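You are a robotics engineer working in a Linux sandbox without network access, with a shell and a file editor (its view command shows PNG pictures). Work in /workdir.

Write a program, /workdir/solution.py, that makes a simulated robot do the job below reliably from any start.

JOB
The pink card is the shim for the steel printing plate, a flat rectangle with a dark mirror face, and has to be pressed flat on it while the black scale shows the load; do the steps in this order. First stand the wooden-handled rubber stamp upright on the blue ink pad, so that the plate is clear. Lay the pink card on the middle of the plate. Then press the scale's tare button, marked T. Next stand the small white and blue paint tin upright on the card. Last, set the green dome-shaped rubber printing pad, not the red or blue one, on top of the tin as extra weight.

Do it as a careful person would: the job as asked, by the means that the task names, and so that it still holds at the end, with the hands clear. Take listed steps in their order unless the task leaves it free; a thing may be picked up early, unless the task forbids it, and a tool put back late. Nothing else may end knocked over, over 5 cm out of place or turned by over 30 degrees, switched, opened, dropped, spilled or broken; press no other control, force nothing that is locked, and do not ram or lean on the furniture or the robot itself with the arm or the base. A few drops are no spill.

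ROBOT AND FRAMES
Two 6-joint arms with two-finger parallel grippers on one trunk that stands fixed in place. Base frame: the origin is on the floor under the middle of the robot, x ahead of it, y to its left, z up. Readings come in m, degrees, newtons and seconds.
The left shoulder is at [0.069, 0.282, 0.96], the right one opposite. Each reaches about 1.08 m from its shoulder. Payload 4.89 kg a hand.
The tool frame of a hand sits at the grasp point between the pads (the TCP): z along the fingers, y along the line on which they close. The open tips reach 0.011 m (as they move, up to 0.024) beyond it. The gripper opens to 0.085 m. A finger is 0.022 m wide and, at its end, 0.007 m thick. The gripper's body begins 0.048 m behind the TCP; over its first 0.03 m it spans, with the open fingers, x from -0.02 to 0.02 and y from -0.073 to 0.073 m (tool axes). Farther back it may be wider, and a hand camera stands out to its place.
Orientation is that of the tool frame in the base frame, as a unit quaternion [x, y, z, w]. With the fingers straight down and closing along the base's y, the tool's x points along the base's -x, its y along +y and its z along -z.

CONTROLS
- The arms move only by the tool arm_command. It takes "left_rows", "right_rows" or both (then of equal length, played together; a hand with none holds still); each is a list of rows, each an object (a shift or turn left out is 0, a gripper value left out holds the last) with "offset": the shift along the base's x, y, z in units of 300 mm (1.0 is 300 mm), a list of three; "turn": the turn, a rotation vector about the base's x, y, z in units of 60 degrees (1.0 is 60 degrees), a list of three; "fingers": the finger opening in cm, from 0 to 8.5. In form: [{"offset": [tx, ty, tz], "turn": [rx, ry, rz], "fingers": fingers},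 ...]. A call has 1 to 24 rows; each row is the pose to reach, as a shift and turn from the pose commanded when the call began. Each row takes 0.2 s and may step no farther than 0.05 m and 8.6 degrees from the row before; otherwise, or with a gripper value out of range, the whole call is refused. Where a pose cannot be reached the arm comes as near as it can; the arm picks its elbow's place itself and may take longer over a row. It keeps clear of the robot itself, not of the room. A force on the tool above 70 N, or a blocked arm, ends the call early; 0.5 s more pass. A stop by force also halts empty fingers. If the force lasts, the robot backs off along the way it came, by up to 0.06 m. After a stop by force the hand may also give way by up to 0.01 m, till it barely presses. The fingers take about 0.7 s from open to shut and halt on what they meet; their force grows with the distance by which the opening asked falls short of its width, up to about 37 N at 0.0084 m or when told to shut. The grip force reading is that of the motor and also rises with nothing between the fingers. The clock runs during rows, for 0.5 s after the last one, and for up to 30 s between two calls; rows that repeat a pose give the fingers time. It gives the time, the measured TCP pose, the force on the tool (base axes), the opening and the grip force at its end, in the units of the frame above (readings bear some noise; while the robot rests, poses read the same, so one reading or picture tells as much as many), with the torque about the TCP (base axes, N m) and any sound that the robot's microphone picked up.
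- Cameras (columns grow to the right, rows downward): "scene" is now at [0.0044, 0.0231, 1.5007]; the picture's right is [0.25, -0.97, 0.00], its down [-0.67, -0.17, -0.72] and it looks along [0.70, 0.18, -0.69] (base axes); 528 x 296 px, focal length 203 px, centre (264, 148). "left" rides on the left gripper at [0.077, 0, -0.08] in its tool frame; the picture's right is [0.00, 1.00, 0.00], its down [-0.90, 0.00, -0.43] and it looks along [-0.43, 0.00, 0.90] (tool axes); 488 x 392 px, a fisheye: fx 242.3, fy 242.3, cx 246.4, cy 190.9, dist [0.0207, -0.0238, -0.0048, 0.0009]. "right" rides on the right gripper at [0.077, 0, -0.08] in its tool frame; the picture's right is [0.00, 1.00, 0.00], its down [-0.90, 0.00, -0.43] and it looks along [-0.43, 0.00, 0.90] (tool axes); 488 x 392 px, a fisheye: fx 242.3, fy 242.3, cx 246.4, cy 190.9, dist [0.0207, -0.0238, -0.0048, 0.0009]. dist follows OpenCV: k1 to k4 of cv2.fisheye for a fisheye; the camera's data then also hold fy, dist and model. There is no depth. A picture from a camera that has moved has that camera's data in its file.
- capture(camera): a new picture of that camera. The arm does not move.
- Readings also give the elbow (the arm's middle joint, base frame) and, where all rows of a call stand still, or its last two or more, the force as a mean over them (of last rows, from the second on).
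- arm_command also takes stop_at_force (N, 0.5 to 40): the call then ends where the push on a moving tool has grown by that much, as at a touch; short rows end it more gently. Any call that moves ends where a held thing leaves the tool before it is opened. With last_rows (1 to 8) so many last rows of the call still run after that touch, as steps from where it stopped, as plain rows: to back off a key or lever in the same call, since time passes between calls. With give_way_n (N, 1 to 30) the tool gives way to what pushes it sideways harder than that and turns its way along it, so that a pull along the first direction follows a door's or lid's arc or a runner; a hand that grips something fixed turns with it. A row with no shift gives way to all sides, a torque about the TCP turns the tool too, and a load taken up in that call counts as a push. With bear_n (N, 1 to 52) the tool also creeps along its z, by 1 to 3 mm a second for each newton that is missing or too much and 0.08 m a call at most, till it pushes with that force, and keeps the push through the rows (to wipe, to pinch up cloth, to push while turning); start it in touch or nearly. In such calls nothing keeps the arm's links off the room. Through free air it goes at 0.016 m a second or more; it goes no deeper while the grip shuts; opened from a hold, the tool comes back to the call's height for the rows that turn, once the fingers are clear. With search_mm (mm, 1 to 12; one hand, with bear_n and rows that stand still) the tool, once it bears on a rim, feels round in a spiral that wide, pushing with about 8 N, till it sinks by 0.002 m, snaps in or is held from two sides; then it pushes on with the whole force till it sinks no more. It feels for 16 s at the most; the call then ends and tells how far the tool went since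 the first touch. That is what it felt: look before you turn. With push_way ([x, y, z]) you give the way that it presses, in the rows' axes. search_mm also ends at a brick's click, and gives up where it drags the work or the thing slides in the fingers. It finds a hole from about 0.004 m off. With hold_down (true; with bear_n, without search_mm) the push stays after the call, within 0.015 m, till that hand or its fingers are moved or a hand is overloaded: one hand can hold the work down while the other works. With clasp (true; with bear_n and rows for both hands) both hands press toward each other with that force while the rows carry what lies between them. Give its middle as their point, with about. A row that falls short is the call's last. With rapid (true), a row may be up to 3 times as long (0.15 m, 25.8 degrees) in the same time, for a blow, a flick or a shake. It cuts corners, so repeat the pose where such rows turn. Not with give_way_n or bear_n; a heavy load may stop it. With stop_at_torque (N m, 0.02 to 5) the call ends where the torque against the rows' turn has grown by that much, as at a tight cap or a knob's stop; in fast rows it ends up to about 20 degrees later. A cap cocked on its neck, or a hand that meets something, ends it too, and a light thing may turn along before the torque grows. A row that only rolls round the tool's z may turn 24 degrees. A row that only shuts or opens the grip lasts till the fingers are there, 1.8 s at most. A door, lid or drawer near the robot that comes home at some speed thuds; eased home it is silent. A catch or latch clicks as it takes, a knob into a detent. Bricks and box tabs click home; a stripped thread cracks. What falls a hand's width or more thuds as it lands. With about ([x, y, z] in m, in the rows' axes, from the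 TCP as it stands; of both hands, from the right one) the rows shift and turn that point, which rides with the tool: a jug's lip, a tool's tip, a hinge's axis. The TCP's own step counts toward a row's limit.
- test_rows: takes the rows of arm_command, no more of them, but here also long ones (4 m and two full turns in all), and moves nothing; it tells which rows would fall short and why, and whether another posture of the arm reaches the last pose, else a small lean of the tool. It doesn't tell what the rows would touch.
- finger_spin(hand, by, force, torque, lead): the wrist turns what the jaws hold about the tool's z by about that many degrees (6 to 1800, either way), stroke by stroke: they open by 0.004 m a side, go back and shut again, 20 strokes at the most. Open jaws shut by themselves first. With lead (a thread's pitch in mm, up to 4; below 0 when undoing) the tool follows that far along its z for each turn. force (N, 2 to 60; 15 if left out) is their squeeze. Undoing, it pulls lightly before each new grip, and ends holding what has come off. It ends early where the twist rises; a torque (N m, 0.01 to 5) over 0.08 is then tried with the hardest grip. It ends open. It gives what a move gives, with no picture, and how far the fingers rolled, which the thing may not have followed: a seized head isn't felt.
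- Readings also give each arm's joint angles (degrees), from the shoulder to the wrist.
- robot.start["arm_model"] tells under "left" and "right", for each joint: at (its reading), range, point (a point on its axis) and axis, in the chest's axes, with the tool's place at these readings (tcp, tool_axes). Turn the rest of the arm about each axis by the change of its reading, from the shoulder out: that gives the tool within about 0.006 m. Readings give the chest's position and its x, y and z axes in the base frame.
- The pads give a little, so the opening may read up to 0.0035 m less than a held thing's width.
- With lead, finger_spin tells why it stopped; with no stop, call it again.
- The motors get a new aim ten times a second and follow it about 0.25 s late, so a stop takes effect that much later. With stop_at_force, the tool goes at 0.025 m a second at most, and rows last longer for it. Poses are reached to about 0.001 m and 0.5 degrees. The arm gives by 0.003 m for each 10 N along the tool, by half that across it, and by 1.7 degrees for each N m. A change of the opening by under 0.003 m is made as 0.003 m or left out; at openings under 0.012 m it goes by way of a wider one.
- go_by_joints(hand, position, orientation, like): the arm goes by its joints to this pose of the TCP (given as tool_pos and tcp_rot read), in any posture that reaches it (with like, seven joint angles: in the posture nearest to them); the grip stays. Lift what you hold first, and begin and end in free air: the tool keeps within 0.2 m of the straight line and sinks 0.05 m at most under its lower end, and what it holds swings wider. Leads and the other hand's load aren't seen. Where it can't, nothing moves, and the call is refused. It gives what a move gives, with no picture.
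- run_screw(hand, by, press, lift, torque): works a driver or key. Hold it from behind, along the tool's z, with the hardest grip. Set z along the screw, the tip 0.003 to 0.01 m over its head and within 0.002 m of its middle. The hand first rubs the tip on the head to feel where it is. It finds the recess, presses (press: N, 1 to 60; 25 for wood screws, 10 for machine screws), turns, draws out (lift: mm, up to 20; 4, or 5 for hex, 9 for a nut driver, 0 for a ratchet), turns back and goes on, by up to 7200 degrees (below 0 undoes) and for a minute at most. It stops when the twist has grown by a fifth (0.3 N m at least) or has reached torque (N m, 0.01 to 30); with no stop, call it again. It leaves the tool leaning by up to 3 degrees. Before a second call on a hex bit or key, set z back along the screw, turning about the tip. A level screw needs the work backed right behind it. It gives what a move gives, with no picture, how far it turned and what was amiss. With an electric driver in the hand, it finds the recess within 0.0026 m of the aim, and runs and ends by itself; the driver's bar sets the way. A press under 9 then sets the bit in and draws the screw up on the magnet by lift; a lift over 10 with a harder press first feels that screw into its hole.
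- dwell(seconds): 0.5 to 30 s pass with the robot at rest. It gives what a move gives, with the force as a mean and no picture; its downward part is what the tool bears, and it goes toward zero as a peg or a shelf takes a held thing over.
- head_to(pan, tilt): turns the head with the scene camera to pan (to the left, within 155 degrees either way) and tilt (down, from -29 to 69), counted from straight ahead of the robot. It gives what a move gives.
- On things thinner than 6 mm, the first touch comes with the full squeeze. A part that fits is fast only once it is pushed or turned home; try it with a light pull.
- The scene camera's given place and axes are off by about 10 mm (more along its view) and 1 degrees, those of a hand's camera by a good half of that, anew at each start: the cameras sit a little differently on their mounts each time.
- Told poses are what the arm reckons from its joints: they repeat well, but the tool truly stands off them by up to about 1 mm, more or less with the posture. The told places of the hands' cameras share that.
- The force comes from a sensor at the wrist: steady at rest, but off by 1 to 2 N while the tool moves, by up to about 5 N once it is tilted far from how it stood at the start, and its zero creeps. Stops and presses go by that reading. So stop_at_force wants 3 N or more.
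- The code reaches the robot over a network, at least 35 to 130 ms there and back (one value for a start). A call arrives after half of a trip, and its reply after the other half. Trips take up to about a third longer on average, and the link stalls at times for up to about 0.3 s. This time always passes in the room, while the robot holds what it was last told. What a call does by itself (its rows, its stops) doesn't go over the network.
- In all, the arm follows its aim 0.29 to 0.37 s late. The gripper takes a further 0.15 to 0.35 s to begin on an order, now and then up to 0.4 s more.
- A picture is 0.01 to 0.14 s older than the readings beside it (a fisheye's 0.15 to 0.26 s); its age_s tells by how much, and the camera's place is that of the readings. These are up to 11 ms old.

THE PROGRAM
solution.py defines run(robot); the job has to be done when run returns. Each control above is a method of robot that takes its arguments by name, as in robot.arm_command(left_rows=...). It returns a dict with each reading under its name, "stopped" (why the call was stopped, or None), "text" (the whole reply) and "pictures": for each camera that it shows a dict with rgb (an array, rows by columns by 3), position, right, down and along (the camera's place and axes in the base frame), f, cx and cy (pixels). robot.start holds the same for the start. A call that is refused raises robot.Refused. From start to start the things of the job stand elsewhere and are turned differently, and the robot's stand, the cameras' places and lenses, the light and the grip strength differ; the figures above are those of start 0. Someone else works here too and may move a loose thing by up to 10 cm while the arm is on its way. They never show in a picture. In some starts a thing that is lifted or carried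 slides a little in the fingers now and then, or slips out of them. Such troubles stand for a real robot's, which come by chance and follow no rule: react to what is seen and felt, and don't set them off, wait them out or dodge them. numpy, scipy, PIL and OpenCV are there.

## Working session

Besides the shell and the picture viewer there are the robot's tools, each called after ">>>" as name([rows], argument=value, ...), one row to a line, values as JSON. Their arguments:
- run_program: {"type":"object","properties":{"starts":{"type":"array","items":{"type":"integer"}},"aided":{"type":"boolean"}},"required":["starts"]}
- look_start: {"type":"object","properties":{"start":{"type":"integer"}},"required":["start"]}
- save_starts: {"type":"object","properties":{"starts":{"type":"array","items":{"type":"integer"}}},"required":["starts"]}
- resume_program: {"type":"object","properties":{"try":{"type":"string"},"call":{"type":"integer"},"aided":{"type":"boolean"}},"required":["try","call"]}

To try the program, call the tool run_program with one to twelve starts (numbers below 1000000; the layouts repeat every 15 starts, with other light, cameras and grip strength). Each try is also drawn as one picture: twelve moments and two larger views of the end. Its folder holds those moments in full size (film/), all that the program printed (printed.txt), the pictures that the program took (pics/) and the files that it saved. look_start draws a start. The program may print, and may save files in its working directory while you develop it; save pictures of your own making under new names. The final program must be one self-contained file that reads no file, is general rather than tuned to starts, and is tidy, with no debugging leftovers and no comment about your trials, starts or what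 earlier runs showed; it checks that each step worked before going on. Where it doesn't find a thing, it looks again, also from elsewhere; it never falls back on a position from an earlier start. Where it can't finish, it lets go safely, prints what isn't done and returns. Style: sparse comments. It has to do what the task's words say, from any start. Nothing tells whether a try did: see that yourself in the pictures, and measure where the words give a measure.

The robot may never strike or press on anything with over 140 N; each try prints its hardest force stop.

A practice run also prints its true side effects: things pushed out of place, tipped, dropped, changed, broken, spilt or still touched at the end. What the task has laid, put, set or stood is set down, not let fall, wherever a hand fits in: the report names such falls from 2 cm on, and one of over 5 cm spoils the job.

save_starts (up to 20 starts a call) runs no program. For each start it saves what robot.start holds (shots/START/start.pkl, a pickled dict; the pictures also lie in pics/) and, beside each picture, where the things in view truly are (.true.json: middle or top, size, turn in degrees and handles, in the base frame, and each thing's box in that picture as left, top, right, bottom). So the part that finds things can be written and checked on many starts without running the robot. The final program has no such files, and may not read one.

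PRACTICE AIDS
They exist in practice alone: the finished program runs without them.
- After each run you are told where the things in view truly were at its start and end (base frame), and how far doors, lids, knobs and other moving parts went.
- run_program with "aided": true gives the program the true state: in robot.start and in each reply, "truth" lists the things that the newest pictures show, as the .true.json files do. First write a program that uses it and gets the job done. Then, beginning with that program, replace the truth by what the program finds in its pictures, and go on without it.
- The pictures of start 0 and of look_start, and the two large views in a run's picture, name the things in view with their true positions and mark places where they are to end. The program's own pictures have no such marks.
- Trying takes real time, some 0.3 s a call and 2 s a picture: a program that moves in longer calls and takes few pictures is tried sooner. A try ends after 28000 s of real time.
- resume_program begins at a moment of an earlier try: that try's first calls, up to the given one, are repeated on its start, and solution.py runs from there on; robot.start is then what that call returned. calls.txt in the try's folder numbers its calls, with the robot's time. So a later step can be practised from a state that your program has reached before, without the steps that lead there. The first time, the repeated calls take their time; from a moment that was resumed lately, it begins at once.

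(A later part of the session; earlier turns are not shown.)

```bash
cd /workdir && ls && wc -l dev/*.py && cat build.sh
```

```text
build.sh
dev
dev_bak1
log.txt
mont.py
pics
runs
shots
show.sh
solution.py
start0
summ.py
v
   132 dev/arm.py
    78 dev/core.py
    75 dev/debug.py
    20 dev/e1.py
    23 dev/e2.py
    21 dev/e3.py
    14 dev/e4.py
   216 dev/find.py
   522 dev/job.py
    31 dev/kin.py
    61 dev/lib0.py
    56 dev/load.py
    11 dev/m.py
   135 dev/room.py
    88 dev/scale.py
     5 dev/sub.py
    99 dev/survey.py
     7 dev/t1.py
     9 dev/t2.py
    44 dev/t_cal.py
    19 dev/t_col.py
    14 dev/t_crop.py
     9 dev/t_disp.py
     7 dev/t_edge.py
    11 dev/t_find.py
    20 dev/t_map.py
    24 dev/t_room.py
     9 dev/t_sc.py
     7 dev/t_scale.py
    22 dev/t_shape.py
    10 dev/t_zero.py
   109 dev/view.py
    12 dev/vis.py
  1920 total
#!/bin/sh
# build.sh [dev]
cd /workdir/dev && cat core.py view.py survey.py find.py scale.py arm.py room.py job.py > ../solution.py
[ "$1" = dev ] && cat debug.py >> ../solution.py
cd .. && python3 -c "import solution"
```

```bash
cd /workdir && cat dev/core.py dev/view.py dev/survey.py
```

```text
from collections import Counter
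from contextlib import suppress
from functools import cached_property
from itertools import product

import cv2
import numpy as np
from scipy import ndimage
from scipy.optimize import least_squares, minimize
from scipy.spatial import cKDTree
from scipy.spatial.transform import Rotation as Rot

UP = np.array([0.0, 0.0, 1.0])
BENCH = 0.91
PLATE_TOP = BENCH + 0.028
CARRY = 0.044  # clearance under a load: more than it can slide in the fingers


class Unfinished(Exception):
    """A step cannot be completed."""


class Setback(Exception):
    """A move did not go as meant; the step can be tried anew."""


def unit(v):
    return v / np.linalg.norm(v, axis=-1, keepdims=True)


def heading(deg):
    return np.array([np.cos(np.radians(deg)), np.sin(np.radians(deg)), 0.0])


def bearing(v):
    return np.degrees(np.arctan2(v[1], v[0]))


def wrap(deg, period=360.0):
    return (deg + period / 2) % period - period / 2


def spin(deg):
    return Rot.from_euler("z", deg, degrees=True)


def at_height(p, z):
    return np.array([p[0], p[1], z])


def pointing_down(yaw=0.0, lean=0.0):
    """Fingers down, closing across the heading `yaw` and leaning towards it."""
    yaw, lean = np.broadcast_arrays(yaw, lean)
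    return Rot.from_euler("ZY", np.c_[yaw.ravel(), 180.0 - lean.ravel()].squeeze(), degrees=True)


def pointing_ahead(yaw, dip, sign):
    """Fingers one above the other, along the heading `yaw` and dipping below it; camera on the right for sign 1."""
    return pointing_down(yaw, 90.0 - dip) * spin(-90.0 * sign)


def between(start, end, step=0.04, turn=8.0):
    """Evenly spaced poses after `start`, up to and including `end`."""
    shift, twist = end[0] - start[0], (end[1] * start[1].inv()).as_rotvec()
    n = int(np.ceil(max(1e-6, np.linalg.norm(shift) / step, np.degrees(np.linalg.norm(twist)) / turn)))
    return [(start[0] + shift * i / n, Rot.from_rotvec(twist * i / n) * start[1]) for i in range(1, n + 1)]


def cheapest(costs, count=6):
    """Indices of the lowest finite costs, the lowest first."""
    costs = np.asarray(costs)
    order = [i for i in np.argsort(costs, axis=None)[:count] if np.isfinite(costs.flat[i])]
    return [tuple(map(int, np.unravel_index(i, costs.shape))) for i in order]


def tip_reach(opening):
    """How far the fingertips lie beyond the TCP."""
    return float(np.interp(opening, [0.02, 0.04, 0.06, 0.074, 0.085], [0.0242, 0.0226, 0.019, 0.015, 0.011]))


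def ring(radius, z, n=24):
    a = np.arange(n) * 2 * np.pi / n
    return np.c_[radius * np.cos(a), radius * np.sin(a), np.full(n, z)]


def lathe(*profile):
    """Convex body of revolution from (radius, height) pairs."""
    return np.vstack([ring(r, z) for r, z in profile])


def box(xs, ys, zs, n=3):
    return np.stack(np.meshgrid(np.linspace(*xs, n), np.linspace(*ys, n), zs), -1).reshape(-1, 3)


def disc(radius):
    return cv2.getStructuringElement(cv2.MORPH_ELLIPSE, (2 * radius + 1, 2 * radius + 1))


def gripper_parts(opening):
    """Convex parts that cover the gripper as its camera sees it, in the tool frame."""
    half, tip = opening / 2, tip_reach(opening)
    pad = box((-0.012, 0.012), (half - 0.001, half + 0.012), (tip - 0.042, tip - 0.02, tip + 0.001))
    links = np.vstack([box((-0.021, 0.021), (half - 0.004, half + 0.033), (tip - 0.038,)),
                       box((-0.021, 0.021), (0.003, 0.078), (-0.06, -0.085))])
    palm = box((-0.02, 0.04), (-0.04, 0.04), (-0.065, -0.09))
    return [pad, links, pad * [1, -1, 1], links * [1, -1, 1], palm]


# hue, its tolerance, least saturation and least chroma; the bench is grey and has brightness 1
COLOURS = {"pink": (332, 22, 0.09, 0.13), "blue": (221, 14, 0.15, 0.16), "green": (92, 16, 0.22, 0.1),
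           "wood": (32, 12, 0.08, 0.09)}


def colour_cast(rgb):
    """Tint of the bench, which fills most of a picture's bright part."""
    grey = rgb.mean(2)
    bright = grey > 0.55 * np.percentile(grey, 92)
    return np.float32(np.median(rgb[bright] / grey[bright, None], 0))


class View:
    """One picture, with its camera's pose corrected by the mount error (shift, turn)."""

    def __init__(self, picture, mount, cast, gripper):
        self.picture, self.mount, self.gripper = picture, mount, gripper
        self.rgb, self.masks = picture["rgb"], {}
        self.size = np.array(self.rgb.shape[1::-1])
        self.centre = np.array([picture["cx"], picture["cy"]])
        self.angles = np.linspace(0.0, 1.4, 400)
        self.radii = picture["f"] * self.angles * np.polyval([*picture["dist"][::-1], 1.0], self.angles ** 2)
        self.told_axes = np.array([picture[k] for k in ("right", "down", "along")]).T
        smooth = cv2.GaussianBlur(self.rgb.astype(np.float32), (0, 0), 0.8) / cast
        grey = smooth.mean(2)
        self.lit = cv2.erode(ndimage.binary_fill_holes(np.pad(smooth.max(2) > 14, ((1, 1), (0, 0)),
                             constant_values=True))[1:-1].astype(np.uint8), disc(3)) > 0
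        bench = (grey > 0.55 * np.percentile(grey, 92)) & (np.ptp(smooth, axis=2) < 0.18 * grey)
        self.balanced = smooth / (np.median(smooth[bench], 0) if bench.any() else np.float32(160))
        self.hsv = cv2.cvtColor(self.balanced, cv2.COLOR_RGB2HSV)
        self.shade = np.log(self.balanced.mean(2) + 0.1)

    def pose(self):
        turn = cv2.Rodrigues(self.mount[3:])[0]
        return self.picture["position"] + self.told_axes @ self.mount[:3], self.told_axes @ turn

    def project(self, points):
        origin, axes = self.pose()
        local = (np.asarray(points) - origin) @ axes
        side = np.hypot(local[..., 0], local[..., 1]) + 1e-12
        radius = np.interp(np.arctan2(side, local[..., 2]), self.angles, self.radii, right=1e3)
        return self.centre + local[..., :2] * (radius / side)[..., None]

    def rays(self, pixels):
        offset = np.asarray(pixels, float) - self.centre
        radius = np.linalg.norm(offset, axis=-1, keepdims=True) + 1e-9
        angle = np.interp(radius, self.radii, self.angles)
        return np.concatenate([offset / radius * np.sin(angle), np.cos(angle)], -1) @ self.pose()[1].T

    def on_plane(self, pixels, z):
        origin, rays = self.pose()[0], self.rays(pixels)
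        return origin + rays * ((z - origin[2]) / np.minimum(rays[..., 2:], -0.05))

    def sample(self, image, points):
        uv = self.project(points).astype(np.float32)
        return cv2.remap(image, uv[..., 0], uv[..., 1], cv2.INTER_LINEAR)

    def draw(self, parts, corner=(0, 0), size=None, zoom=1):
        """Silhouette of convex parts in a window of the picture."""
        width, height = map(int, self.size if size is None else size)
        canvas = np.zeros((height * zoom, width * zoom), np.uint8)
        for part in parts:
            outline = ((self.project(part) - corner + 0.5) * zoom - 0.5) * 16
            cv2.fillConvexPoly(canvas, cv2.convexHull(outline.round().astype(np.int32)), 255, cv2.LINE_8, 4)
        return cv2.resize(canvas, (width, height), interpolation=cv2.INTER_AREA).astype(np.float32) / 255

    @cached_property
    def open_sight(self):
        """1 where the picture shows the room, 0 on the gripper and outside the lens's circle."""
        return (self.lit & (cv2.dilate(self.draw(self.gripper), disc(2)) == 0)).astype(np.float32)

    def coloured(self, name):
        if name not in self.masks:
            hue, spread, saturation, chroma = COLOURS[name]
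            h, s, v = cv2.split(self.hsv)
            tint = s * v * (np.abs(wrap(h - hue)) < spread) * (s > saturation)
            strong = tint > np.maximum(chroma, 0.45 * cv2.dilate(tint, disc(2)))
            self.masks[name] = cv2.morphologyEx(np.uint8(strong), cv2.MORPH_CLOSE, disc(1))
        return self.masks[name]


def grid(low, high, z, cell):
    x, y = np.meshgrid(np.arange(low[0], high[0], cell), np.arange(low[1], high[1], cell), indexing="ij")
    return np.dstack([x, y, np.full_like(x, z)])


def mosaic(views, points, share):
    """Brightness at `points`: the value that this share of the views that see them fall below."""
    layers = []
    for view in views:
        clear, bright = cv2.split(view.sample(np.dstack([view.open_sight, view.hsv[..., 2]]), points))
        steep = unit(view.pose()[0] - points)[..., 2] > 0.45
        layers.append(np.where(steep & (clear > 0.99), bright, np.inf))
    layers = np.sort(layers, 0)
    count = np.isfinite(layers).sum(0)
    return np.where(count > 0, np.take_along_axis(layers, (count * share).astype(int)[None], 0)[0], 1.0)


def grain(view, points):
    """The fine texture seen at `points`, and where it is bright enough to be the bench top."""
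    grey = view.rgb.astype(np.float32).mean(2)
    seen = view.sample(np.log(grey + 8), points)
    bright = cv2.erode((seen > np.log(0.3 * np.percentile(grey, 75) + 8)).astype(np.uint8), disc(1))
    fine = cv2.GaussianBlur(seen, (0, 0), 0.8) - cv2.GaussianBlur(seen, (0, 0), 3.0)
    return np.clip(fine, -0.05, 0.05), bright


def peak_offset(before, top, after):
    return (after - before) / (2 * (2 * top - after - before) + 1e-9)


def texture_matches(views, z, search, cell=0.0015, half=16):
    """Pixels that show the same spot of the bench, for each pair of views."""
    middle = np.mean([v.pose()[0] for v in views], 0)
    points = grid(middle - 0.4, middle + 0.45, z, cell)
    grains, span, found = [grain(v, points) for v in views], half + search, []
    for i, j in zip(*np.triu_indices(len(views), 1)):
        usable = cv2.erode(grains[i][1] & grains[j][1], np.ones((2 * half + 1,) * 2))
        pairs = []
        for r in range(span, points.shape[0] - span, 24):
            for c in range(span, points.shape[1] - span, 24):
                if not usable[r, c]:
                    continue
                score = cv2.matchTemplate(grains[j][0][r - span:r + span + 1, c - span:c + span + 1],
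                                          grains[i][0][r - half:r + half + 1, c - half:c + half + 1],
                                          cv2.TM_CCOEFF_NORMED)
                _, best, _, (v, u) = cv2.minMaxLoc(score)
                if best > 0.45 and 0 < min(u, v) and max(u, v) < 2 * search:
                    shift = [u + peak_offset(*score[u - 1:u + 2, v]) - search,
                             v + peak_offset(*score[u, v - 1:v + 2]) - search, 0]
                    pairs.append((points[r, c], points[r, c] + np.multiply(shift, cell)))
        if pairs:
            pairs = np.array(pairs)
            found.append((views[i], views[j], views[i].project(pairs[:, 0]), views[j].project(pairs[:, 1])))
    return found


def calibrate(views, z):
    """Solves the views' shared mount error, in place; tells whether the views now agree."""
    mount = views[0].mount
    for search in (14, 4):
        matches = texture_matches(views, z, search)
        if sum(len(m[2]) for m in matches) < 60:
            return False

        def misfit(x):
            mount[:] = x
            gaps = [(a.on_plane(p, z) - b.on_plane(q, z))[:, :2].ravel() for a, b, p, q in matches]
            return np.concatenate([*gaps, 0.05 * x]) / 0.0005

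        left = misfit(least_squares(misfit, mount.copy(), loss="cauchy", x_scale=0.001).x)
    return np.median(np.abs(left)) < 2.0


def stereo(first, second, step=0.004):
    """Points seen in two views taken a short way apart."""
    if (second.pose()[0] - first.pose()[0]) @ first.told_axes[:, 0] < 0:
        first, second = second, first
    eye, base = first.pose()[0], second.pose()[0] - first.pose()[0]
    across = unit(base)
    ahead = unit(first.told_axes[:, 2] - across * (first.told_axes[:, 2] @ across))
    roll, swing = np.meshgrid(np.arange(-0.8, 0.8, step), np.arange(-1.45, 1.0, step), indexing="ij")
    outward = np.cos(roll)[..., None] * ahead + np.sin(roll)[..., None] * np.cross(ahead, across)
    rays = np.cos(swing)[..., None] * outward + np.sin(swing)[..., None] * across
    pair = [v.sample(cv2.GaussianBlur(v.rgb, (0, 0), 0.7), v.pose()[0] + rays) for v in (first, second)]
    matcher = cv2.StereoSGBM_create(0, 96, 5, P1=400, P2=2400, disp12MaxDiff=1, preFilterCap=31,
                                    uniquenessRatio=15, speckleWindowSize=150, speckleRange=1,
                                    mode=cv2.STEREO_SGBM_MODE_HH)
    shift = matcher.compute(*pair).astype(np.float32) / 16
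    columns, rows = np.meshgrid(*[np.arange(n, dtype=np.float32) for n in shift.shape[::-1]])
    a = pair[0].astype(np.float32).mean(2)
    b = cv2.remap(pair[1], columns - shift, rows, cv2.INTER_LINEAR).astype(np.float32).mean(2)
    a_rise, b_rise = (cv2.Sobel(g, -1, 1, 0) / 8 for g in (a, b))
    both, a_power, b_power = (cv2.blur(g, (7, 7)) for g in (a_rise * b_rise, a_rise ** 2, b_rise ** 2))
    sure = (shift > 8) & (both > 0.42 * (a_power + b_power)) & (a_power > 1.0)
    sure &= cv2.erode(np.minimum(a, b), disc(2)) > 0.25 * np.percentile(a, 80)
    parallax = shift[sure] * step
    return eye + rays[sure] * (np.linalg.norm(base) * np.cos(swing[sure] - parallax) / np.sin(parallax))[:, None]
```

```bash
cd /workdir && cat dev/find.py dev/scale.py
```

```text
GOOD_MATCH = 0.66


def attitude(pose):
    """Rotation matrix of a pose: x, y, z, yaw, and a tilt after it as a rotation vector about x and y."""
    return cv2.Rodrigues(np.radians([*pose[4:], 0.0]))[0] @ cv2.Rodrigues(np.radians([0.0, 0.0, pose[3]]))[0]


class Thing:
    """Convex parts about the middle of a thing's foot: its whole `body` and the `marks` of its colour."""

    def __init__(self, name, body, colour=None, marks=None, period=None, cue=None):
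        self.name, self.body, self.colour, self.marks = name, body, colour, marks or body
        self.period, self.cue = period, cue
        self.position, self.yaw, self.tilt = None, 0.0, np.zeros(2)
        self.seen = self.fallen = False

    @property
    def pose(self):
        return np.r_[self.position, self.yaw, self.tilt]

    @pose.setter
    def pose(self, pose):
        self.position, self.yaw, self.tilt = pose[:3], pose[3], pose[4:]

    @property
    def tipping(self):
        return Rot.from_rotvec([*self.tilt, 0.0], degrees=True)

    @property
    def top(self):
        return at_height(self.position, np.vstack(self.placed(self.body))[:, 2].max())

    def placed(self, parts, pose=None):
        pose = self.pose if pose is None else pose
        axes = attitude(pose).T
        return [part @ axes + pose[:3] for part in parts]


def dark_rim(view, thing, pose):
    """How much of a line round the felt shows the dark case."""
    a = np.radians(np.arange(0, 360, 9))
    reach = 1 / np.maximum(np.abs(np.cos(a)) / 0.0525, np.abs(np.sin(a)) / 0.0335)
    rim = thing.placed([np.c_[reach * np.cos(a), reach * np.sin(a), np.full(len(a), 0.015)]], pose)
    return np.mean(view.sample(view.hsv[..., 2], np.array(rim)) < 0.75)


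def lid_rings(view, thing, pose):
    """How clearly the lid's rings circle the blue dot."""
    circles = np.array(thing.placed([ring(r, 0.0715, 48) for r in np.arange(0.016, 0.037, 0.001)], pose))
    rise = np.diff(view.sample(view.hsv[..., 2], circles), axis=0)
    return min(1.0, 4 * np.mean(rise.mean(1) ** 2) / (np.mean(rise ** 2) + 1e-4))


def make_stamp():
    knob = [(0.0163 * np.cos(a), 0.0627 + 0.0153 * np.sin(a)) for a in np.radians([-20, 0, 25, 50, 75])]
    handle = [lathe((0.0068, 0.017), (0.0068, 0.032)), lathe((0.0068, 0.032), *knob)]
    block = [box((-0.031, 0.031), (-0.016, 0.016), (foot, 0.017)) for foot in (0.0, 0.0056)]
    return Thing("stamp", [block[0], *handle], "wood", [block[1], *handle], period=180)


def make_felt():
    return Thing("ink pad", [box((-0.055, 0.055), (-0.037, 0.037), (0.0, 0.014))], "blue",
                 [box((-0.048, 0.048), (-0.029, 0.029), (0.014,))], period=180, cue=dark_rim)


def make_card():
    return Thing("card", [box((-0.0635, 0.0635), (-0.038, 0.038), (0.0, 0.0015), 5)], "pink", period=180)


def make_tin():
    return Thing("tin", [lathe((0.037, 0.0), (0.037, 0.072))], "blue", [ring(0.011, 0.0715)], cue=lid_rings)


def make_dome():
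    dome = lathe((0.0275, 0.01), (0.026, 0.031), (0.016, 0.051), (0.003, 0.056))
    return Thing("green pad", [lathe((0.041, 0.0), (0.041, 0.008)), dome], "green", [dome])


class Window:
    """The part of a view around a thing's supposed place, for comparing outlines."""

    def __init__(self, view, thing, pose, covers):
        self.view, self.thing = view, thing
        outline = view.project(np.vstack(thing.placed(thing.marks, pose)))
        border = 5 + 0.15 * np.ptp(outline, axis=0).max()
        self.corner = np.clip(outline.min(0) - border, 0, view.size - 2).astype(int)
        self.size = np.clip(outline.max(0) + border, self.corner + 2, view.size).astype(int) - self.corner
        area = np.s_[self.corner[1]:self.corner[1] + self.size[1], self.corner[0]:self.corner[0] + self.size[0]]
        self.seen = view.coloured(thing.colour)[area].astype(np.float32)
        covered = cv2.dilate(view.draw(covers, self.corner, self.size), disc(2)) > 0
        clear = view.open_sight[area] * ~covered
        self.weight = np.maximum(clear, self.seen)
        whole = cv2.contourArea(cv2.convexHull(outline.astype(np.float32)))
        drawn = self.drawn(pose)
        within = cv2.contourArea(cv2.convexHull(np.clip(outline, 0, view.size).astype(np.float32)))
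        self.visible, self.clear = ((drawn * mask).sum() / (drawn.sum() + 1) * within / (whole + 1)
                                    for mask in (self.weight, clear))
        if thing.name == "tin" and unit(view.pose()[0] - thing.placed([0.07 * UP], pose)[0]) @ attitude(pose)[:, 2] < 0.2:
            self.visible = 0.0
        body = thing.placed(thing.body, pose)
        floor = np.vstack(body)[:, 2].min()
        if floor > BENCH + 0.025 and thing.name != "card":
            mirror = view.draw([part * [1, 1, -1] + 2 * floor * UP for part in body], self.corner, self.size)
            self.weight *= (cv2.dilate(mirror, disc(1)) == 0) | (drawn > 0)

    def drawn(self, pose):
        return self.view.draw(self.thing.placed(self.thing.marks, pose), self.corner, self.size, 3)

    def misfit(self, pose):
        return cv2.GaussianBlur((self.drawn(pose) - self.seen) * self.weight, (0, 0), 1.5).ravel()

    def overlap(self, pose):
        drawn = self.drawn(pose)
        return (np.minimum(drawn, self.seen) * self.weight).sum() / (
            (np.maximum(drawn, self.seen) * self.weight).sum() + 1)


def fit_outline(thing, views, pose, covers, expected=False, free=False):
    """Moves `pose` till the thing's outline matches the views, its height and tilt too if `free`; gives the match."""
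    steps = np.diag([0.001, 0.001, 0.001, 1.5, 2.0, 2.0])[[True, True, free, bool(thing.period), free, free]]
    for stage in range(3):
        windows = [w for w in (Window(v, thing, pose, covers) for v in views) if w.visible > 0.3]
        windows = sorted(windows, key=lambda w: -w.visible * w.size.prod() ** 0.25)[:5]
        if not windows:
            return pose, 0.0
        if stage == 0 and thing.period:
            turned = [pose + [0, 0, 0, a, 0, 0] for a in range(0, thing.period, 20)]
            pose = max(turned, key=lambda p: sum(w.overlap(p) for w in windows))
        matches = np.array([w.overlap(pose) for w in windows])
        if matches.max() < (0.25, 0.5, 0.6)[stage]:
            return pose, 0.0
        best = [w for w, m in zip(windows, matches) if m >= 0.8 * np.median(matches)]

        def misfit(p):
            return np.concatenate([w.misfit(p) for w in best])

        for _ in range(6):
            slope = np.array([misfit(pose + d) - misfit(pose - d) for d in steps]) / 2
            move = np.linalg.solve(slope @ slope.T + 0.05 * np.eye(len(steps)), -slope @ misfit(pose))
            pose = pose + np.clip(move, -5, 5) @ steps
            if np.abs(move).max() < 0.1:
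                break
    if not expected and max(w.clear for w in windows) < 0.55:
        return pose, 0.0
    matches = np.sort([w.overlap(pose) for w in windows])
    cue = max(thing.cue(w.view, thing, pose) for w in best) if thing.cue and not expected else 1.0
    return pose, matches[len(matches) // 3:].mean() * cue


def guesses(thing, views, z, allowed):
    """Places at height `z` where a patch of the thing's colour has about its size."""
    middle, found = np.vstack(thing.marks)[:, 2].mean(), []
    for view in views:
        _, _, stats, centres = cv2.connectedComponentsWithStats(view.coloured(thing.colour))
        large = np.flatnonzero(stats[1:, cv2.CC_STAT_AREA] > 25) + 1
        for (_, _, width, height, area), centre in zip(stats[large], centres[large]):
            pose = np.r_[view.on_plane(centre, z + middle)[:2], z, thing.yaw, 0, 0]
            if not allowed(pose) or np.linalg.norm(pose[:2] - view.pose()[0][:2]) > 0.55:
                continue
            drawn = view.draw(thing.placed(thing.marks, pose))
            if 0.3 * drawn.sum() < area < 2.0 * drawn.sum() and max(width, height) < 2.6 * np.sqrt(drawn.sum()):
                pose[:2] += pose[:2] - view.on_plane(ndimage.center_of_mass(drawn)[::-1], z + middle)[:2]
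                found.append((abs(np.log(area / drawn.sum())), pose))
    kept = []
    for _, pose in sorted(found, key=lambda item: item[0]):
        if all(np.linalg.norm(pose[:2] - other[:2]) > 0.015 for other in kept):
            kept.append(pose)
    return kept[:8]


def spot(thing, views, z, allowed, covers):
    """Updates the thing's place from the views; tells whether they show it upright with its foot at `z`."""
    known = [] if thing.position is None else [np.r_[thing.position[:2], z, thing.yaw, 0, 0]]
    best, best_match = None, GOOD_MATCH
    for guess in known + guesses(thing, views, z, allowed):
        pose, match = fit_outline(thing, views, guess, covers, expected=bool(known) and guess is known[0])
        if match > best_match and allowed(pose):
            best, best_match = pose, match
        if best_match > 0.8:
            break
    if best is not None:
        thing.pose = best
    return best is not None


def colour_clumps(thing, views, reach):
    """Middles of the spaces round the thing's last place that have its colour in most views."""
    step = reach / 40
    points = np.vstack([grid(thing.position - reach, thing.position + reach, z, step)
                        for z in np.arange(BENCH, BENCH + 0.15, step)])
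    votes = [v.sample(np.float32(v.coloured(thing.colour)), points) for v in views]
    voters = sum(np.maximum(v.sample(v.open_sight, points), vote) for v, vote in zip(views, votes))
    share = np.where(sum(votes) > 1.5, sum(votes) / (voters + 0.1), 0).reshape(-1, *[points.shape[1]] * 2)
    clumps, count = ndimage.label(share > max(0.3, 0.8 * share.max()), np.ones((3, 3, 3)))
    found = sorted((points.reshape(-1, 3)[clumps.ravel() == i + 1] for i in range(count)), key=len)
    return [clump.mean(0) for clump in found[-3:]]


def spot_fallen(thing, views, reach, covers):
    """Updates the thing's place, in whatever attitude it rests, from views from several sides."""
    tilts = [np.zeros(2)] + [angle * heading(a)[:2] for angle in (20, 55, 95) for a in range(0, 360, 30)]
    yaws, middle, fits = range(0, thing.period or 1, 45), np.vstack(thing.marks).mean(0), []
    for centre in colour_clumps(thing, views, reach):
        near = sorted(views, key=lambda v: np.linalg.norm(v.pose()[0] - centre))[:4]
        poses = [np.r_[centre, yaw, tilt] for yaw, tilt in product(yaws, tilts[:13] if thing.name == "card" else tilts)]
        poses = [np.r_[centre - attitude(pose) @ middle, pose[3:]] for pose in poses]
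        poses.sort(key=lambda p: -sum(w.overlap(p) * w.visible for w in (Window(v, thing, p, covers) for v in near)))
        fits += [fit_outline(thing, near, pose, covers, free=True) for pose in poses[:4]]
    fits = [(pose, match) for pose, match in fits
            if match > GOOD_MATCH and np.vstack(thing.placed(thing.body, pose))[:, 2].min() > BENCH - 0.012]
    if fits:
        thing.pose = max(fits, key=lambda fit: fit[1])[0]
    return bool(fits)


# in the plate's frame: middle along x, half length, half width, foot and top
PLATE = (0.0, 0.075, 0.05, -0.01, 0.0)
CASE = (-0.022, 0.11, 0.085, -0.028, -0.01)
DISPLAY = (-0.108, 0.012, 0.03, -0.0095, -0.0095)
TARE = np.array([-0.108, -0.055, -0.008])


def make_scale():
    """The scale with the plate on it, about the middle of the plate's face."""
    return Thing("scale", [box((x - a, x + a), (-b, b), (low, high)) for x, a, b, low, high in (PLATE, CASE)])


def edge_steps(view, pose, shape, gap):
    """Rise in brightness out across the edges of a box, at its top and at its foot, and which sides face the view."""
    x, a, b, low, high = shape
    t = np.linspace(-0.8, 0.8, 16)[:, None]
    normals = np.repeat([[1, 0, 0], [-1, 0, 0], [0, 1, 0], [0, -1, 0]], len(t), 0)
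    rim = (normals + np.tile(t, (4, 1)) * normals[:, [1, 0, 2]]) * [a, b, 0] + [x, 0, 0]
    turn = spin(pose[2]).as_matrix().T
    rim, normals = rim @ turn + at_height(pose, PLATE_TOP), normals @ turn
    probes = np.array([rim + z * UP + side * gap * normals for z in (high, low) for side in (-1, 1)])
    shade, clear = view.sample(view.shade, probes), view.sample(view.open_sight, probes).min(0)
    return (shade[1] - shade[0]) * clear, (shade[3] - shade[2]) * clear, np.sum((view.pose()[0] - rim) * normals, 1) > 0


def scale_match(views, pose, gap):
    total = 0.0
    for view in views:
        top, foot, facing = edge_steps(view, pose, CASE, gap)
        total += np.tanh(np.maximum(np.where(facing, foot, top), 0) / 0.8).mean()
        top, foot, facing = edge_steps(view, pose, PLATE, gap)
        total += (np.tanh(np.abs(top) / 0.4) + 0.5 * facing * np.tanh(np.abs(foot) / 0.4)).mean()
        total += 0.5 * np.tanh(np.maximum(-edge_steps(view, pose, DISPLAY, gap)[0], 0) / 0.8).mean()
    return total / len(views)


def scale_guesses(views, near):
    """The two ways in which the scale may stand on the darkest patch of its size near a place."""
    points = grid(near[:2] - 0.28, near[:2] + 0.28, BENCH + 0.015, 0.004)
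    bright = np.float32(np.clip(mosaic(views, points, 0.25), 0.3, 0.8))
    around, found = grid((-0.16, -0.16), (0.161, 0.161), 0, 0.004), []
    for yaw in range(-90, 90, 6):
        beyond = np.maximum(np.abs(around @ heading(yaw)) - CASE[1], np.abs(around @ heading(yaw + 90)) - CASE[2])
        band = np.abs(beyond) < 0.02
        pattern = np.float32(band * (np.sign(beyond) - np.sign(beyond[band]).mean()))
        _, best, _, (j, i) = cv2.minMaxLoc(cv2.matchTemplate(bright, pattern, cv2.TM_CCORR))
        found.append((best, yaw, points[i + 40, j + 40]))
    _, yaw, middle = max(found, key=lambda item: item[0])
    return [np.r_[(middle - CASE[0] * heading(turn))[:2], turn] for turn in (yaw, yaw + 180)]


def fit_scale(views, pose):
    """Moves the plate's `pose` (x, y, yaw) till the scale's edges match the views; gives it with the match."""
    face = grid(pose[:2] - 0.1, pose[:2] + 0.1, PLATE_TOP, 0.02)
    views = sorted(views, key=lambda v: -v.sample(v.open_sight, face).mean())[:4]
    for gap in (0.005, 0.0025, 0.0012):
        simplex = pose + np.vstack([np.zeros(3), np.diag([gap, gap, 500 * gap])])
        fit = minimize(lambda p: -scale_match(views, p, gap), pose, method="Nelder-Mead",
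                       options={"initial_simplex": simplex, "maxfev": 60})
        pose = fit.x
    return pose, -fit.fun


def spot_scale(scale, views, near):
    """Updates the scale's place from the views; tells whether they show it."""
    known = None if scale.position is None else np.r_[scale.position[:2], scale.yaw]

    def unmoved(pose):
        return known is not None and np.linalg.norm(pose[:2] - known[:2]) < 0.012 and abs(wrap(pose[2] - known[2])) < 6

    pose, match = (known, 0.0) if known is None else fit_scale(views, known)
    if match < 0.4 or not unmoved(pose):
        pose, match = max((fit_scale(views, guess) for guess in scale_guesses(views, near)), key=lambda fit: fit[1])
    if match > 0.4:
        pose = known + 0.25 * wrap(pose - known) if unmoved(pose) else pose
        scale.position, scale.yaw = at_height(pose, PLATE_TOP), wrap(pose[2])
    return match > 0.4


def shows_zero(scale, view):
    """Whether the display holds just one digit and its unit; None where it cannot be read."""
    face = scale.placed([grid((DISPLAY[0] - 0.006, -0.025), (DISPLAY[0] + 0.007, 0.025), DISPLAY[3], 0.0005)])[0]
    shade = view.sample(view.shade, face)
    ink = np.abs(shade[:, 2:] - shade[:, :-2]).mean(0)
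    middle, ends = ink[22:-22].mean(), np.r_[ink[:10], ink[-10:]].mean()
    return None if middle < 0.01 or view.sample(view.open_sight, face).min() < 0.5 else ends < 0.4 * middle
```

```bash
cd /workdir && cat dev/arm.py dev/room.py
```

```text
SIDES = {"left": 1, "right": -1}


def posture(side, positions, axes):
    """For TCP poses: whether the arm reaches them, its stretch, its last joint's angle and points along its links."""
    s = SIDES[side]
    base = np.array([0.06, 0.42 * s, 0.96])
    x, y, z = np.moveaxis(axes, -1, 0)
    wrist = positions - 0.242 * z - base
    pan = np.arctan2(wrist[:, 1], wrist[:, 0]) + s * np.arcsin(np.minimum(0.134 / np.hypot(*wrist[:, :2].T), 1))
    ahead = np.c_[np.cos(pan), np.sin(pan), 0 * pan]
    aside = np.cross(UP, ahead)
    link = unit(np.cross(z, aside))
    knuckle = wrist - 0.1 * link
    forearm = knuckle + 0.134 * s * aside
    out, up = np.sum(forearm * ahead, 1), forearm[:, 2]
    stretch = np.hypot(out, up)
    bend = np.arccos(np.clip((stretch ** 2 - 0.425 ** 2 - 0.392 ** 2) / (2 * 0.425 * 0.392), -1, 1))
    tilt = np.arctan2(out, up) - np.arctan2(0.392 * np.sin(bend), 0.425 + 0.392 * np.cos(bend))
    elbow = 0.425 * (np.sin(tilt)[:, None] * ahead + np.cos(tilt)[:, None] * UP)
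    roll = -s * np.degrees(np.arctan2(np.sum(y * link, 1), -np.sum(x * link, 1)))
    reached = (0.25 < stretch) & (stretch < 0.803) & (np.abs(roll) < 168) & (np.abs(np.sum(z * aside, 1)) < 0.93)
    links = [a + (b - a) * t for a, b in ((elbow, forearm), (forearm, knuckle), (knuckle, wrist))
             for t in (0.25, 0.5, 0.75, 1.0)]
    return reached, stretch, roll, base + np.stack(links, 1)


def shell(xs, ys, zs):
    """Points on the faces of a box."""
    axes = [np.linspace(a, b, int(np.ceil((b - a) / 0.012)) + 1) for a, b in (xs, ys, zs)]
    points = np.stack(np.meshgrid(*axes, indexing="ij"), -1)
    outer = np.ones(points.shape[:3], bool)
    outer[1:-1, 1:-1, 1:-1] = False
    return points[outer]


def hand_points(opening):
    """Points on the gripper, its camera and the wrist, in the tool frame."""
    half, tip = opening / 2, tip_reach(opening)
    finger = np.vstack([shell((-0.011, 0.011), (half, half + 0.008), (tip - 0.038, tip)),
                        shell((-0.019, 0.019), (half - 0.002, half + 0.026), (tip - 0.056, tip - 0.04)),
                        shell((-0.02, 0.02), (0.025, 0.062 + 0.13 * opening), (-0.105, tip - 0.06))])
    return np.vstack([finger, finger * [1, -1, 1], shell((-0.03, 0.03), (-0.025, 0.025), (-0.07, -0.07)),
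                      shell((-0.056, 0.062), (-0.018, 0.018), (-0.14, -0.095)),
                      shell((0.062, 0.102), (-0.018, 0.018), (-0.115, -0.072)),
                      *[ring(0.044, z, 20) for z in np.arange(-0.08, -0.24, -0.025)]])


class Hand:
    def __init__(self, robot, side):
        self.robot, self.side = robot, side
        self.mount, self.cast = np.zeros(6), None
        self.thing, self.load, self.foot, self.hold = None, [], None, None
        self.read(robot.start)

    def read(self, reply):
        self.position = np.array(reply[self.side + "_tool_pos"])
        self.rotation = Rot.from_quat(reply[self.side + "_tcp_rot"])
        self.opening = reply[self.side + "_opening"]
        self.clicked = "click" in reply["text"]
        if self.thing:
            axes = (self.rotation * self.hold).as_matrix()
            tilt = np.degrees(np.arccos(min(axes[2, 2], 1.0))) * heading(bearing(axes[:, 2]) + 90)
            yaw = bearing(Rot.from_rotvec(-tilt, degrees=True).apply(axes[:, 0]))
            self.thing.pose = np.r_[self.position + self.rotation.apply(self.foot), yaw, tilt[:2]]
        return reply["stopped"]

    def in_room(self, parts):
        return [self.rotation.apply(part) + self.position for part in parts]

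    def take(self, thing):
        back = self.rotation.inv()
        self.thing, self.load = thing, [back.apply(part - self.position) for part in thing.placed(thing.body)]
        self.foot, self.hold = back.apply(thing.position - self.position), back * Rot.from_matrix(attitude(thing.pose))

    def leave(self, fallen=False):
        self.thing.seen, self.thing.fallen, self.thing.tilt = False, fallen, np.zeros(2)
        self.thing, self.load = None, []

    def command(self, poses, opening=None, **options):
        """One call through the poses; gives why it stopped, if it did."""
        openings = [None] * len(poses) if opening is None else np.broadcast_to(opening, len(poses))
        axes = [1, 1, "bear_n" not in options]
        rows = [{"offset": ((position - self.position) * axes / 0.3).tolist(),
                 "turn": ((rotation * self.rotation.inv()).as_rotvec(degrees=True) / 60).tolist(),
                 **({} if width is None else {"fingers": float(np.clip(100 * width, 0, 8.5))})}
                for (position, rotation), width in zip(poses, openings)]
        stopped = self.read(self.robot.arm_command(**{self.side + "_rows": rows}, **options))
        if stopped and "left the tool" in stopped and self.thing:
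            name = self.thing.name
            self.leave(fallen=True)
            raise Setback(f"the {name} slipped out")
        return stopped

    def follow(self, path, step=0.04, turn=8.0, **options):
        """Moves through the path's poses; gives why it stopped early, if it did."""
        path = list(path)
        while path:
            poses = [(self.position, self.rotation)]
            while path and len(poses) <= 24:
                leg, space = between(poses[-1], path[0], step, turn), 25 - len(poses)
                poses += leg[:space]
                if len(leg) <= space:
                    path.pop(0)
            stopped = self.command(poses[1:], **options)
            if stopped or np.linalg.norm((self.position - poses[-1][0])[:2 if "bear_n" in options else 3]) > 0.015:
                return stopped or "fell short"
        return None

    def move(self, position, rotation=None, **options):
        return self.follow([(position, self.rotation if rotation is None else rotation)], **options)

    def grip(self, opening):
        self.command([(self.position, self.rotation)] * 3, opening)

    def touch_down(self, position, force, beyond=0.012):
        """Comes down on `position`, slowly at the last; tells whether something stopped it."""
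        if self.position[2] > position[2] + 0.009:
            self.move(position + 0.006 * UP, step=0.005, stop_at_force=force)
        stopped = self.move(position - beyond * UP, step=0.0015, stop_at_force=force)
        if stopped and self.position[2] > position[2] + 0.003:
            stopped = self.move(position - beyond * UP, step=0.0015, stop_at_force=force + 2)
        return bool(stopped)

    def look(self):
        self.read(self.robot.dwell(seconds=0.5))
        picture = self.robot.capture(camera=self.side)["pictures"][self.side]
        if self.cast is None:
            self.cast = colour_cast(picture["rgb"])
        return View(picture, self.mount, self.cast, self.in_room(gripper_parts(self.opening)))


def front_edge(views):
    """Slope and offset of the bench's front edge, x = slope * y + offset."""
    xs, ys = np.arange(0.2, 0.6, 0.002), np.arange(-0.45, 0.6, 0.01)
    bright = np.clip(mosaic(views, np.dstack(np.broadcast_arrays(xs[:, None], ys, BENCH)), 0.5), 0.3, 0.8)
    rise = ndimage.gaussian_filter1d(bright, 1.5, axis=0, order=1) * (np.roll(bright, 5, 0) < 0.6)
    slopes = np.arange(-0.3, 0.3, 0.004)
    rows = (xs[:, None] + slopes[:, None, None] * ys - xs[0]) / 0.002
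    score = ndimage.map_coordinates(rise, [rows, np.broadcast_to(np.arange(len(ys)), rows.shape)], order=1).sum(2)
    i, j = np.unravel_index(score.argmax(), score.shape)
    return slopes[i], xs[j]


class Room:
    """Height map of the bench: what stands there for good, and the things of the job where last seen."""

    LOW, HIGH, CELL, DEPTH = np.array([0.0, -1.0]), np.array([1.3, 1.0]), 0.004, 0.635

    def __init__(self, views, things):
        self.things = things
        self.slope, self.offset = front_edge(views)
        self.cells = grid(self.LOW, self.HIGH, BENCH, self.CELL)
        inward = self.inward(self.cells)
        self.bare = np.float32(np.select([inward < -0.004, inward > self.DEPTH], [0.7, 2.0], BENCH))
        self.tall, self.low = np.zeros_like(self.bare), np.zeros_like(self.bare)

    def inward(self, points):
        """How far behind the front edge."""
        return (points[..., 0] - self.slope * points[..., 1] - self.offset) / np.hypot(1, self.slope)

    def on_bench(self, point):
        return 0.0 < self.inward(point) < self.DEPTH - 0.02 and abs(point[1]) < 0.85

    def index(self, points):
        cell = np.rint((points[..., :2] - self.LOW) / self.CELL).astype(int)
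        return tuple(np.moveaxis(np.clip(cell, 0, np.array(self.bare.shape) - 1), -1, 0))

    def heights(self, things):
        heights = np.zeros_like(self.bare)
        for thing in things:
            for part in thing.placed(thing.body) if thing.position is not None else ():
                layer = np.zeros_like(heights)
                cv2.fillConvexPoly(layer, cv2.convexHull(np.int32(self.index(part)[::-1]).T.copy()), part[:, 2].max())
                heights = np.maximum(heights, layer)
        return heights

    def furnish(self, views, cloud):
        """Enters what is not part of the job: tall things from stereo points, low ones by their darkness."""
        known = cv2.dilate(self.heights(self.things), disc(3))
        cloud = cloud[cloud[:, 2] > np.maximum(known[self.index(cloud)] + 0.03, BENCH + 0.02)]
        cloud = cloud[cKDTree(cloud).query_ball_point(cloud, 0.008, return_length=True) > 12]
        self.tall[:] = 0
        np.maximum.at(self.tall, self.index(cloud), cloud[:, 2] + 0.006)
        groups, _ = ndimage.label(cv2.dilate(self.tall, disc(2)))
        self.tall[np.bincount(groups.ravel(), self.tall.ravel() > 0)[groups] < 16] = 0
        self.tall = cv2.morphologyEx(self.tall, cv2.MORPH_CLOSE, disc(4))
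        bright = np.uint8(np.clip(100 * mosaic(views, self.cells, 0.6), 0, 255))
        dark = (bright < 0.7 * cv2.medianBlur(bright, 61)) & (self.inward(self.cells) > 0.012) & (known == 0)
        dark = cv2.morphologyEx(cv2.morphologyEx(np.uint8(dark), cv2.MORPH_CLOSE, disc(6)), cv2.MORPH_OPEN, disc(2))
        self.low = np.float32(dark * (BENCH + 0.018))

    def relief(self, margin, without=(), low=True):
        layers = [self.bare, self.tall, self.low * low, self.heights([t for t in self.things if t not in without])]
        return cv2.dilate(np.maximum.reduce(layers), disc(round(margin / self.CELL)))

    def space(self, free):
        """Distance to the nearest cell that is not free; below zero in those."""
        return (ndimage.distance_transform_edt(free) - ndimage.distance_transform_edt(~free)) * self.CELL

    def free_spot(self, thing):
        """A bare piece of the bench near a thing, in easy reach."""
        space = self.space(np.abs(self.relief(0, [thing]) - BENCH) < 0.001)
        remote = np.maximum(self.inward(self.cells) - 0.3, 0) + np.maximum(np.abs(self.cells[..., 1]) - 0.45, 0)
        cost = np.linalg.norm(self.cells - thing.position, axis=2) + 8 * np.maximum(0.1 - space, 0) + 2 * remote
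        spot = Thing("bench", [np.zeros((1, 3))])
        spot.position = self.cells[cheapest(cost, 1)[0]]
        return spot

    def sunk(self, relief, points):
        """How deep the deepest of each set of points lies in the relief."""
        return (relief[self.index(points)] - points[..., 2]).max(-1)

    def ease(self, hand, positions, rotations, opening, without=(), rise=0.07, slack=-0.003):
        """Cost of poses: low where there is room and the arm is at ease, infinite where it cannot go."""
        axes = rotations.as_matrix()
        positions = np.broadcast_to(positions, (len(axes), 3))
        reached, stretch, roll, links = posture(hand.side, positions, axes)
        reached &= posture(hand.side, positions + rise * UP, axes)[0]
        reached &= self.sunk(self.relief(0.065), links) < -0.06
        points = positions[:, None] + hand_points(opening) @ axes.swapaxes(1, 2)
        cost = np.where(reached, 30 * np.maximum(stretch - 0.75, 0) + (roll / 170) ** 2, np.inf)
        for margin, price in ((0.004, np.inf), (0.008, 6.0), (0.016, 3.0), (0.024, 1.5), (0.036, 0.5)):
            cost[self.sunk(self.relief(margin, without, margin > 0.004), points) > slack] += price
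        return cost

    def route(self, hand, position, rotation):
        """Poses that take the hand and its load clear of everything to above `position`, or None."""
        start, body = hand.position, np.vstack([hand_points(hand.opening), *hand.load])
        swing = (rotation * hand.rotation.inv()).as_quat()
        twist = wrap(2 * np.degrees(np.arctan2(swing[2], swing[3])))
        swing = (spin(-twist) * rotation * hand.rotation.inv()).as_rotvec()
        shift = (position - start) * [1, 1, 0]
        across = heading(bearing(shift) + 90)
        detours = [(0.5, 0.0)] + [(t, d) for t in (0.0, 0.5, 1.0) for d in (-0.24, -0.16, -0.08, 0.08, 0.16, 0.24)]
        wide, best, least = self.relief(0.075, [hand.thing]), None, np.inf
        for margin, gap in ((0.024, CARRY), (0.012, CARRY)) if hand.load else ((0.032, 0.04), (0.012, 0.01)):
            relief = self.relief(margin, [hand.thing])
            for turn, (along, aside) in product((twist, twist - np.copysign(360, twist)), detours):
                corners = np.array([start, start + along * shift + aside * across, start + shift])
                run = np.r_[0, np.cumsum(np.linalg.norm(np.diff(corners, axis=0), axis=1) + 1e-6)]
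                effort = run[-1] + 0.001 * abs(turn)
                if effort > least or (aside and self.inward(corners[1]) < 0.06):
                    continue
                t = np.linspace(0, 1, 2 + int(max(run[-1] / 0.02, (abs(turn) + 60 * np.linalg.norm(swing)) / 6)))
                path = np.c_[np.interp(t * run[-1], run, corners[:, 0]), np.interp(t * run[-1], run, corners[:, 1]),
                             start[2] + t * (position[2] - start[2])]
                turns = Rot.from_rotvec(np.outer(t * turn, UP), degrees=True) * Rot.from_rotvec(np.outer(t, swing))
                turns = turns * hand.rotation
                axes = turns.as_matrix()
                if hand.load:
                    path[:, 2] = min(start[2], position[2]) - 0.1
                depth = self.sunk(relief, path[:, None] + body @ axes.swapaxes(1, 2)) + gap
                path[:, 2] += np.maximum(depth, 0)
                path[:, 2] += np.maximum(self.sunk(wide, posture(hand.side, path, axes)[3]) + 0.065, 0)
                path[[0, -1], 2] = np.maximum(path[[0, -1], 2], [start[2], position[2]])
                peaks = ndimage.maximum_filter1d(path[:, 2], 3)
                path[:, 2] = (peaks - 0.02 * len(t) * np.abs(t - t[:, None])).max(1)
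                reached, _, roll, _ = posture(hand.side, path, axes)
                cost = effort + (25 * run[-1] if hand.load else 2) * np.mean(path[:, 2] - min(start[2], position[2]))
                if reached[t > 0.1].all() and np.abs(np.diff(roll)).max() < 60 and path[:, 2].max() < 1.26 and cost < least:
                    best, least = list(zip(path, turns)), cost
            if best:
                break
        return best
```

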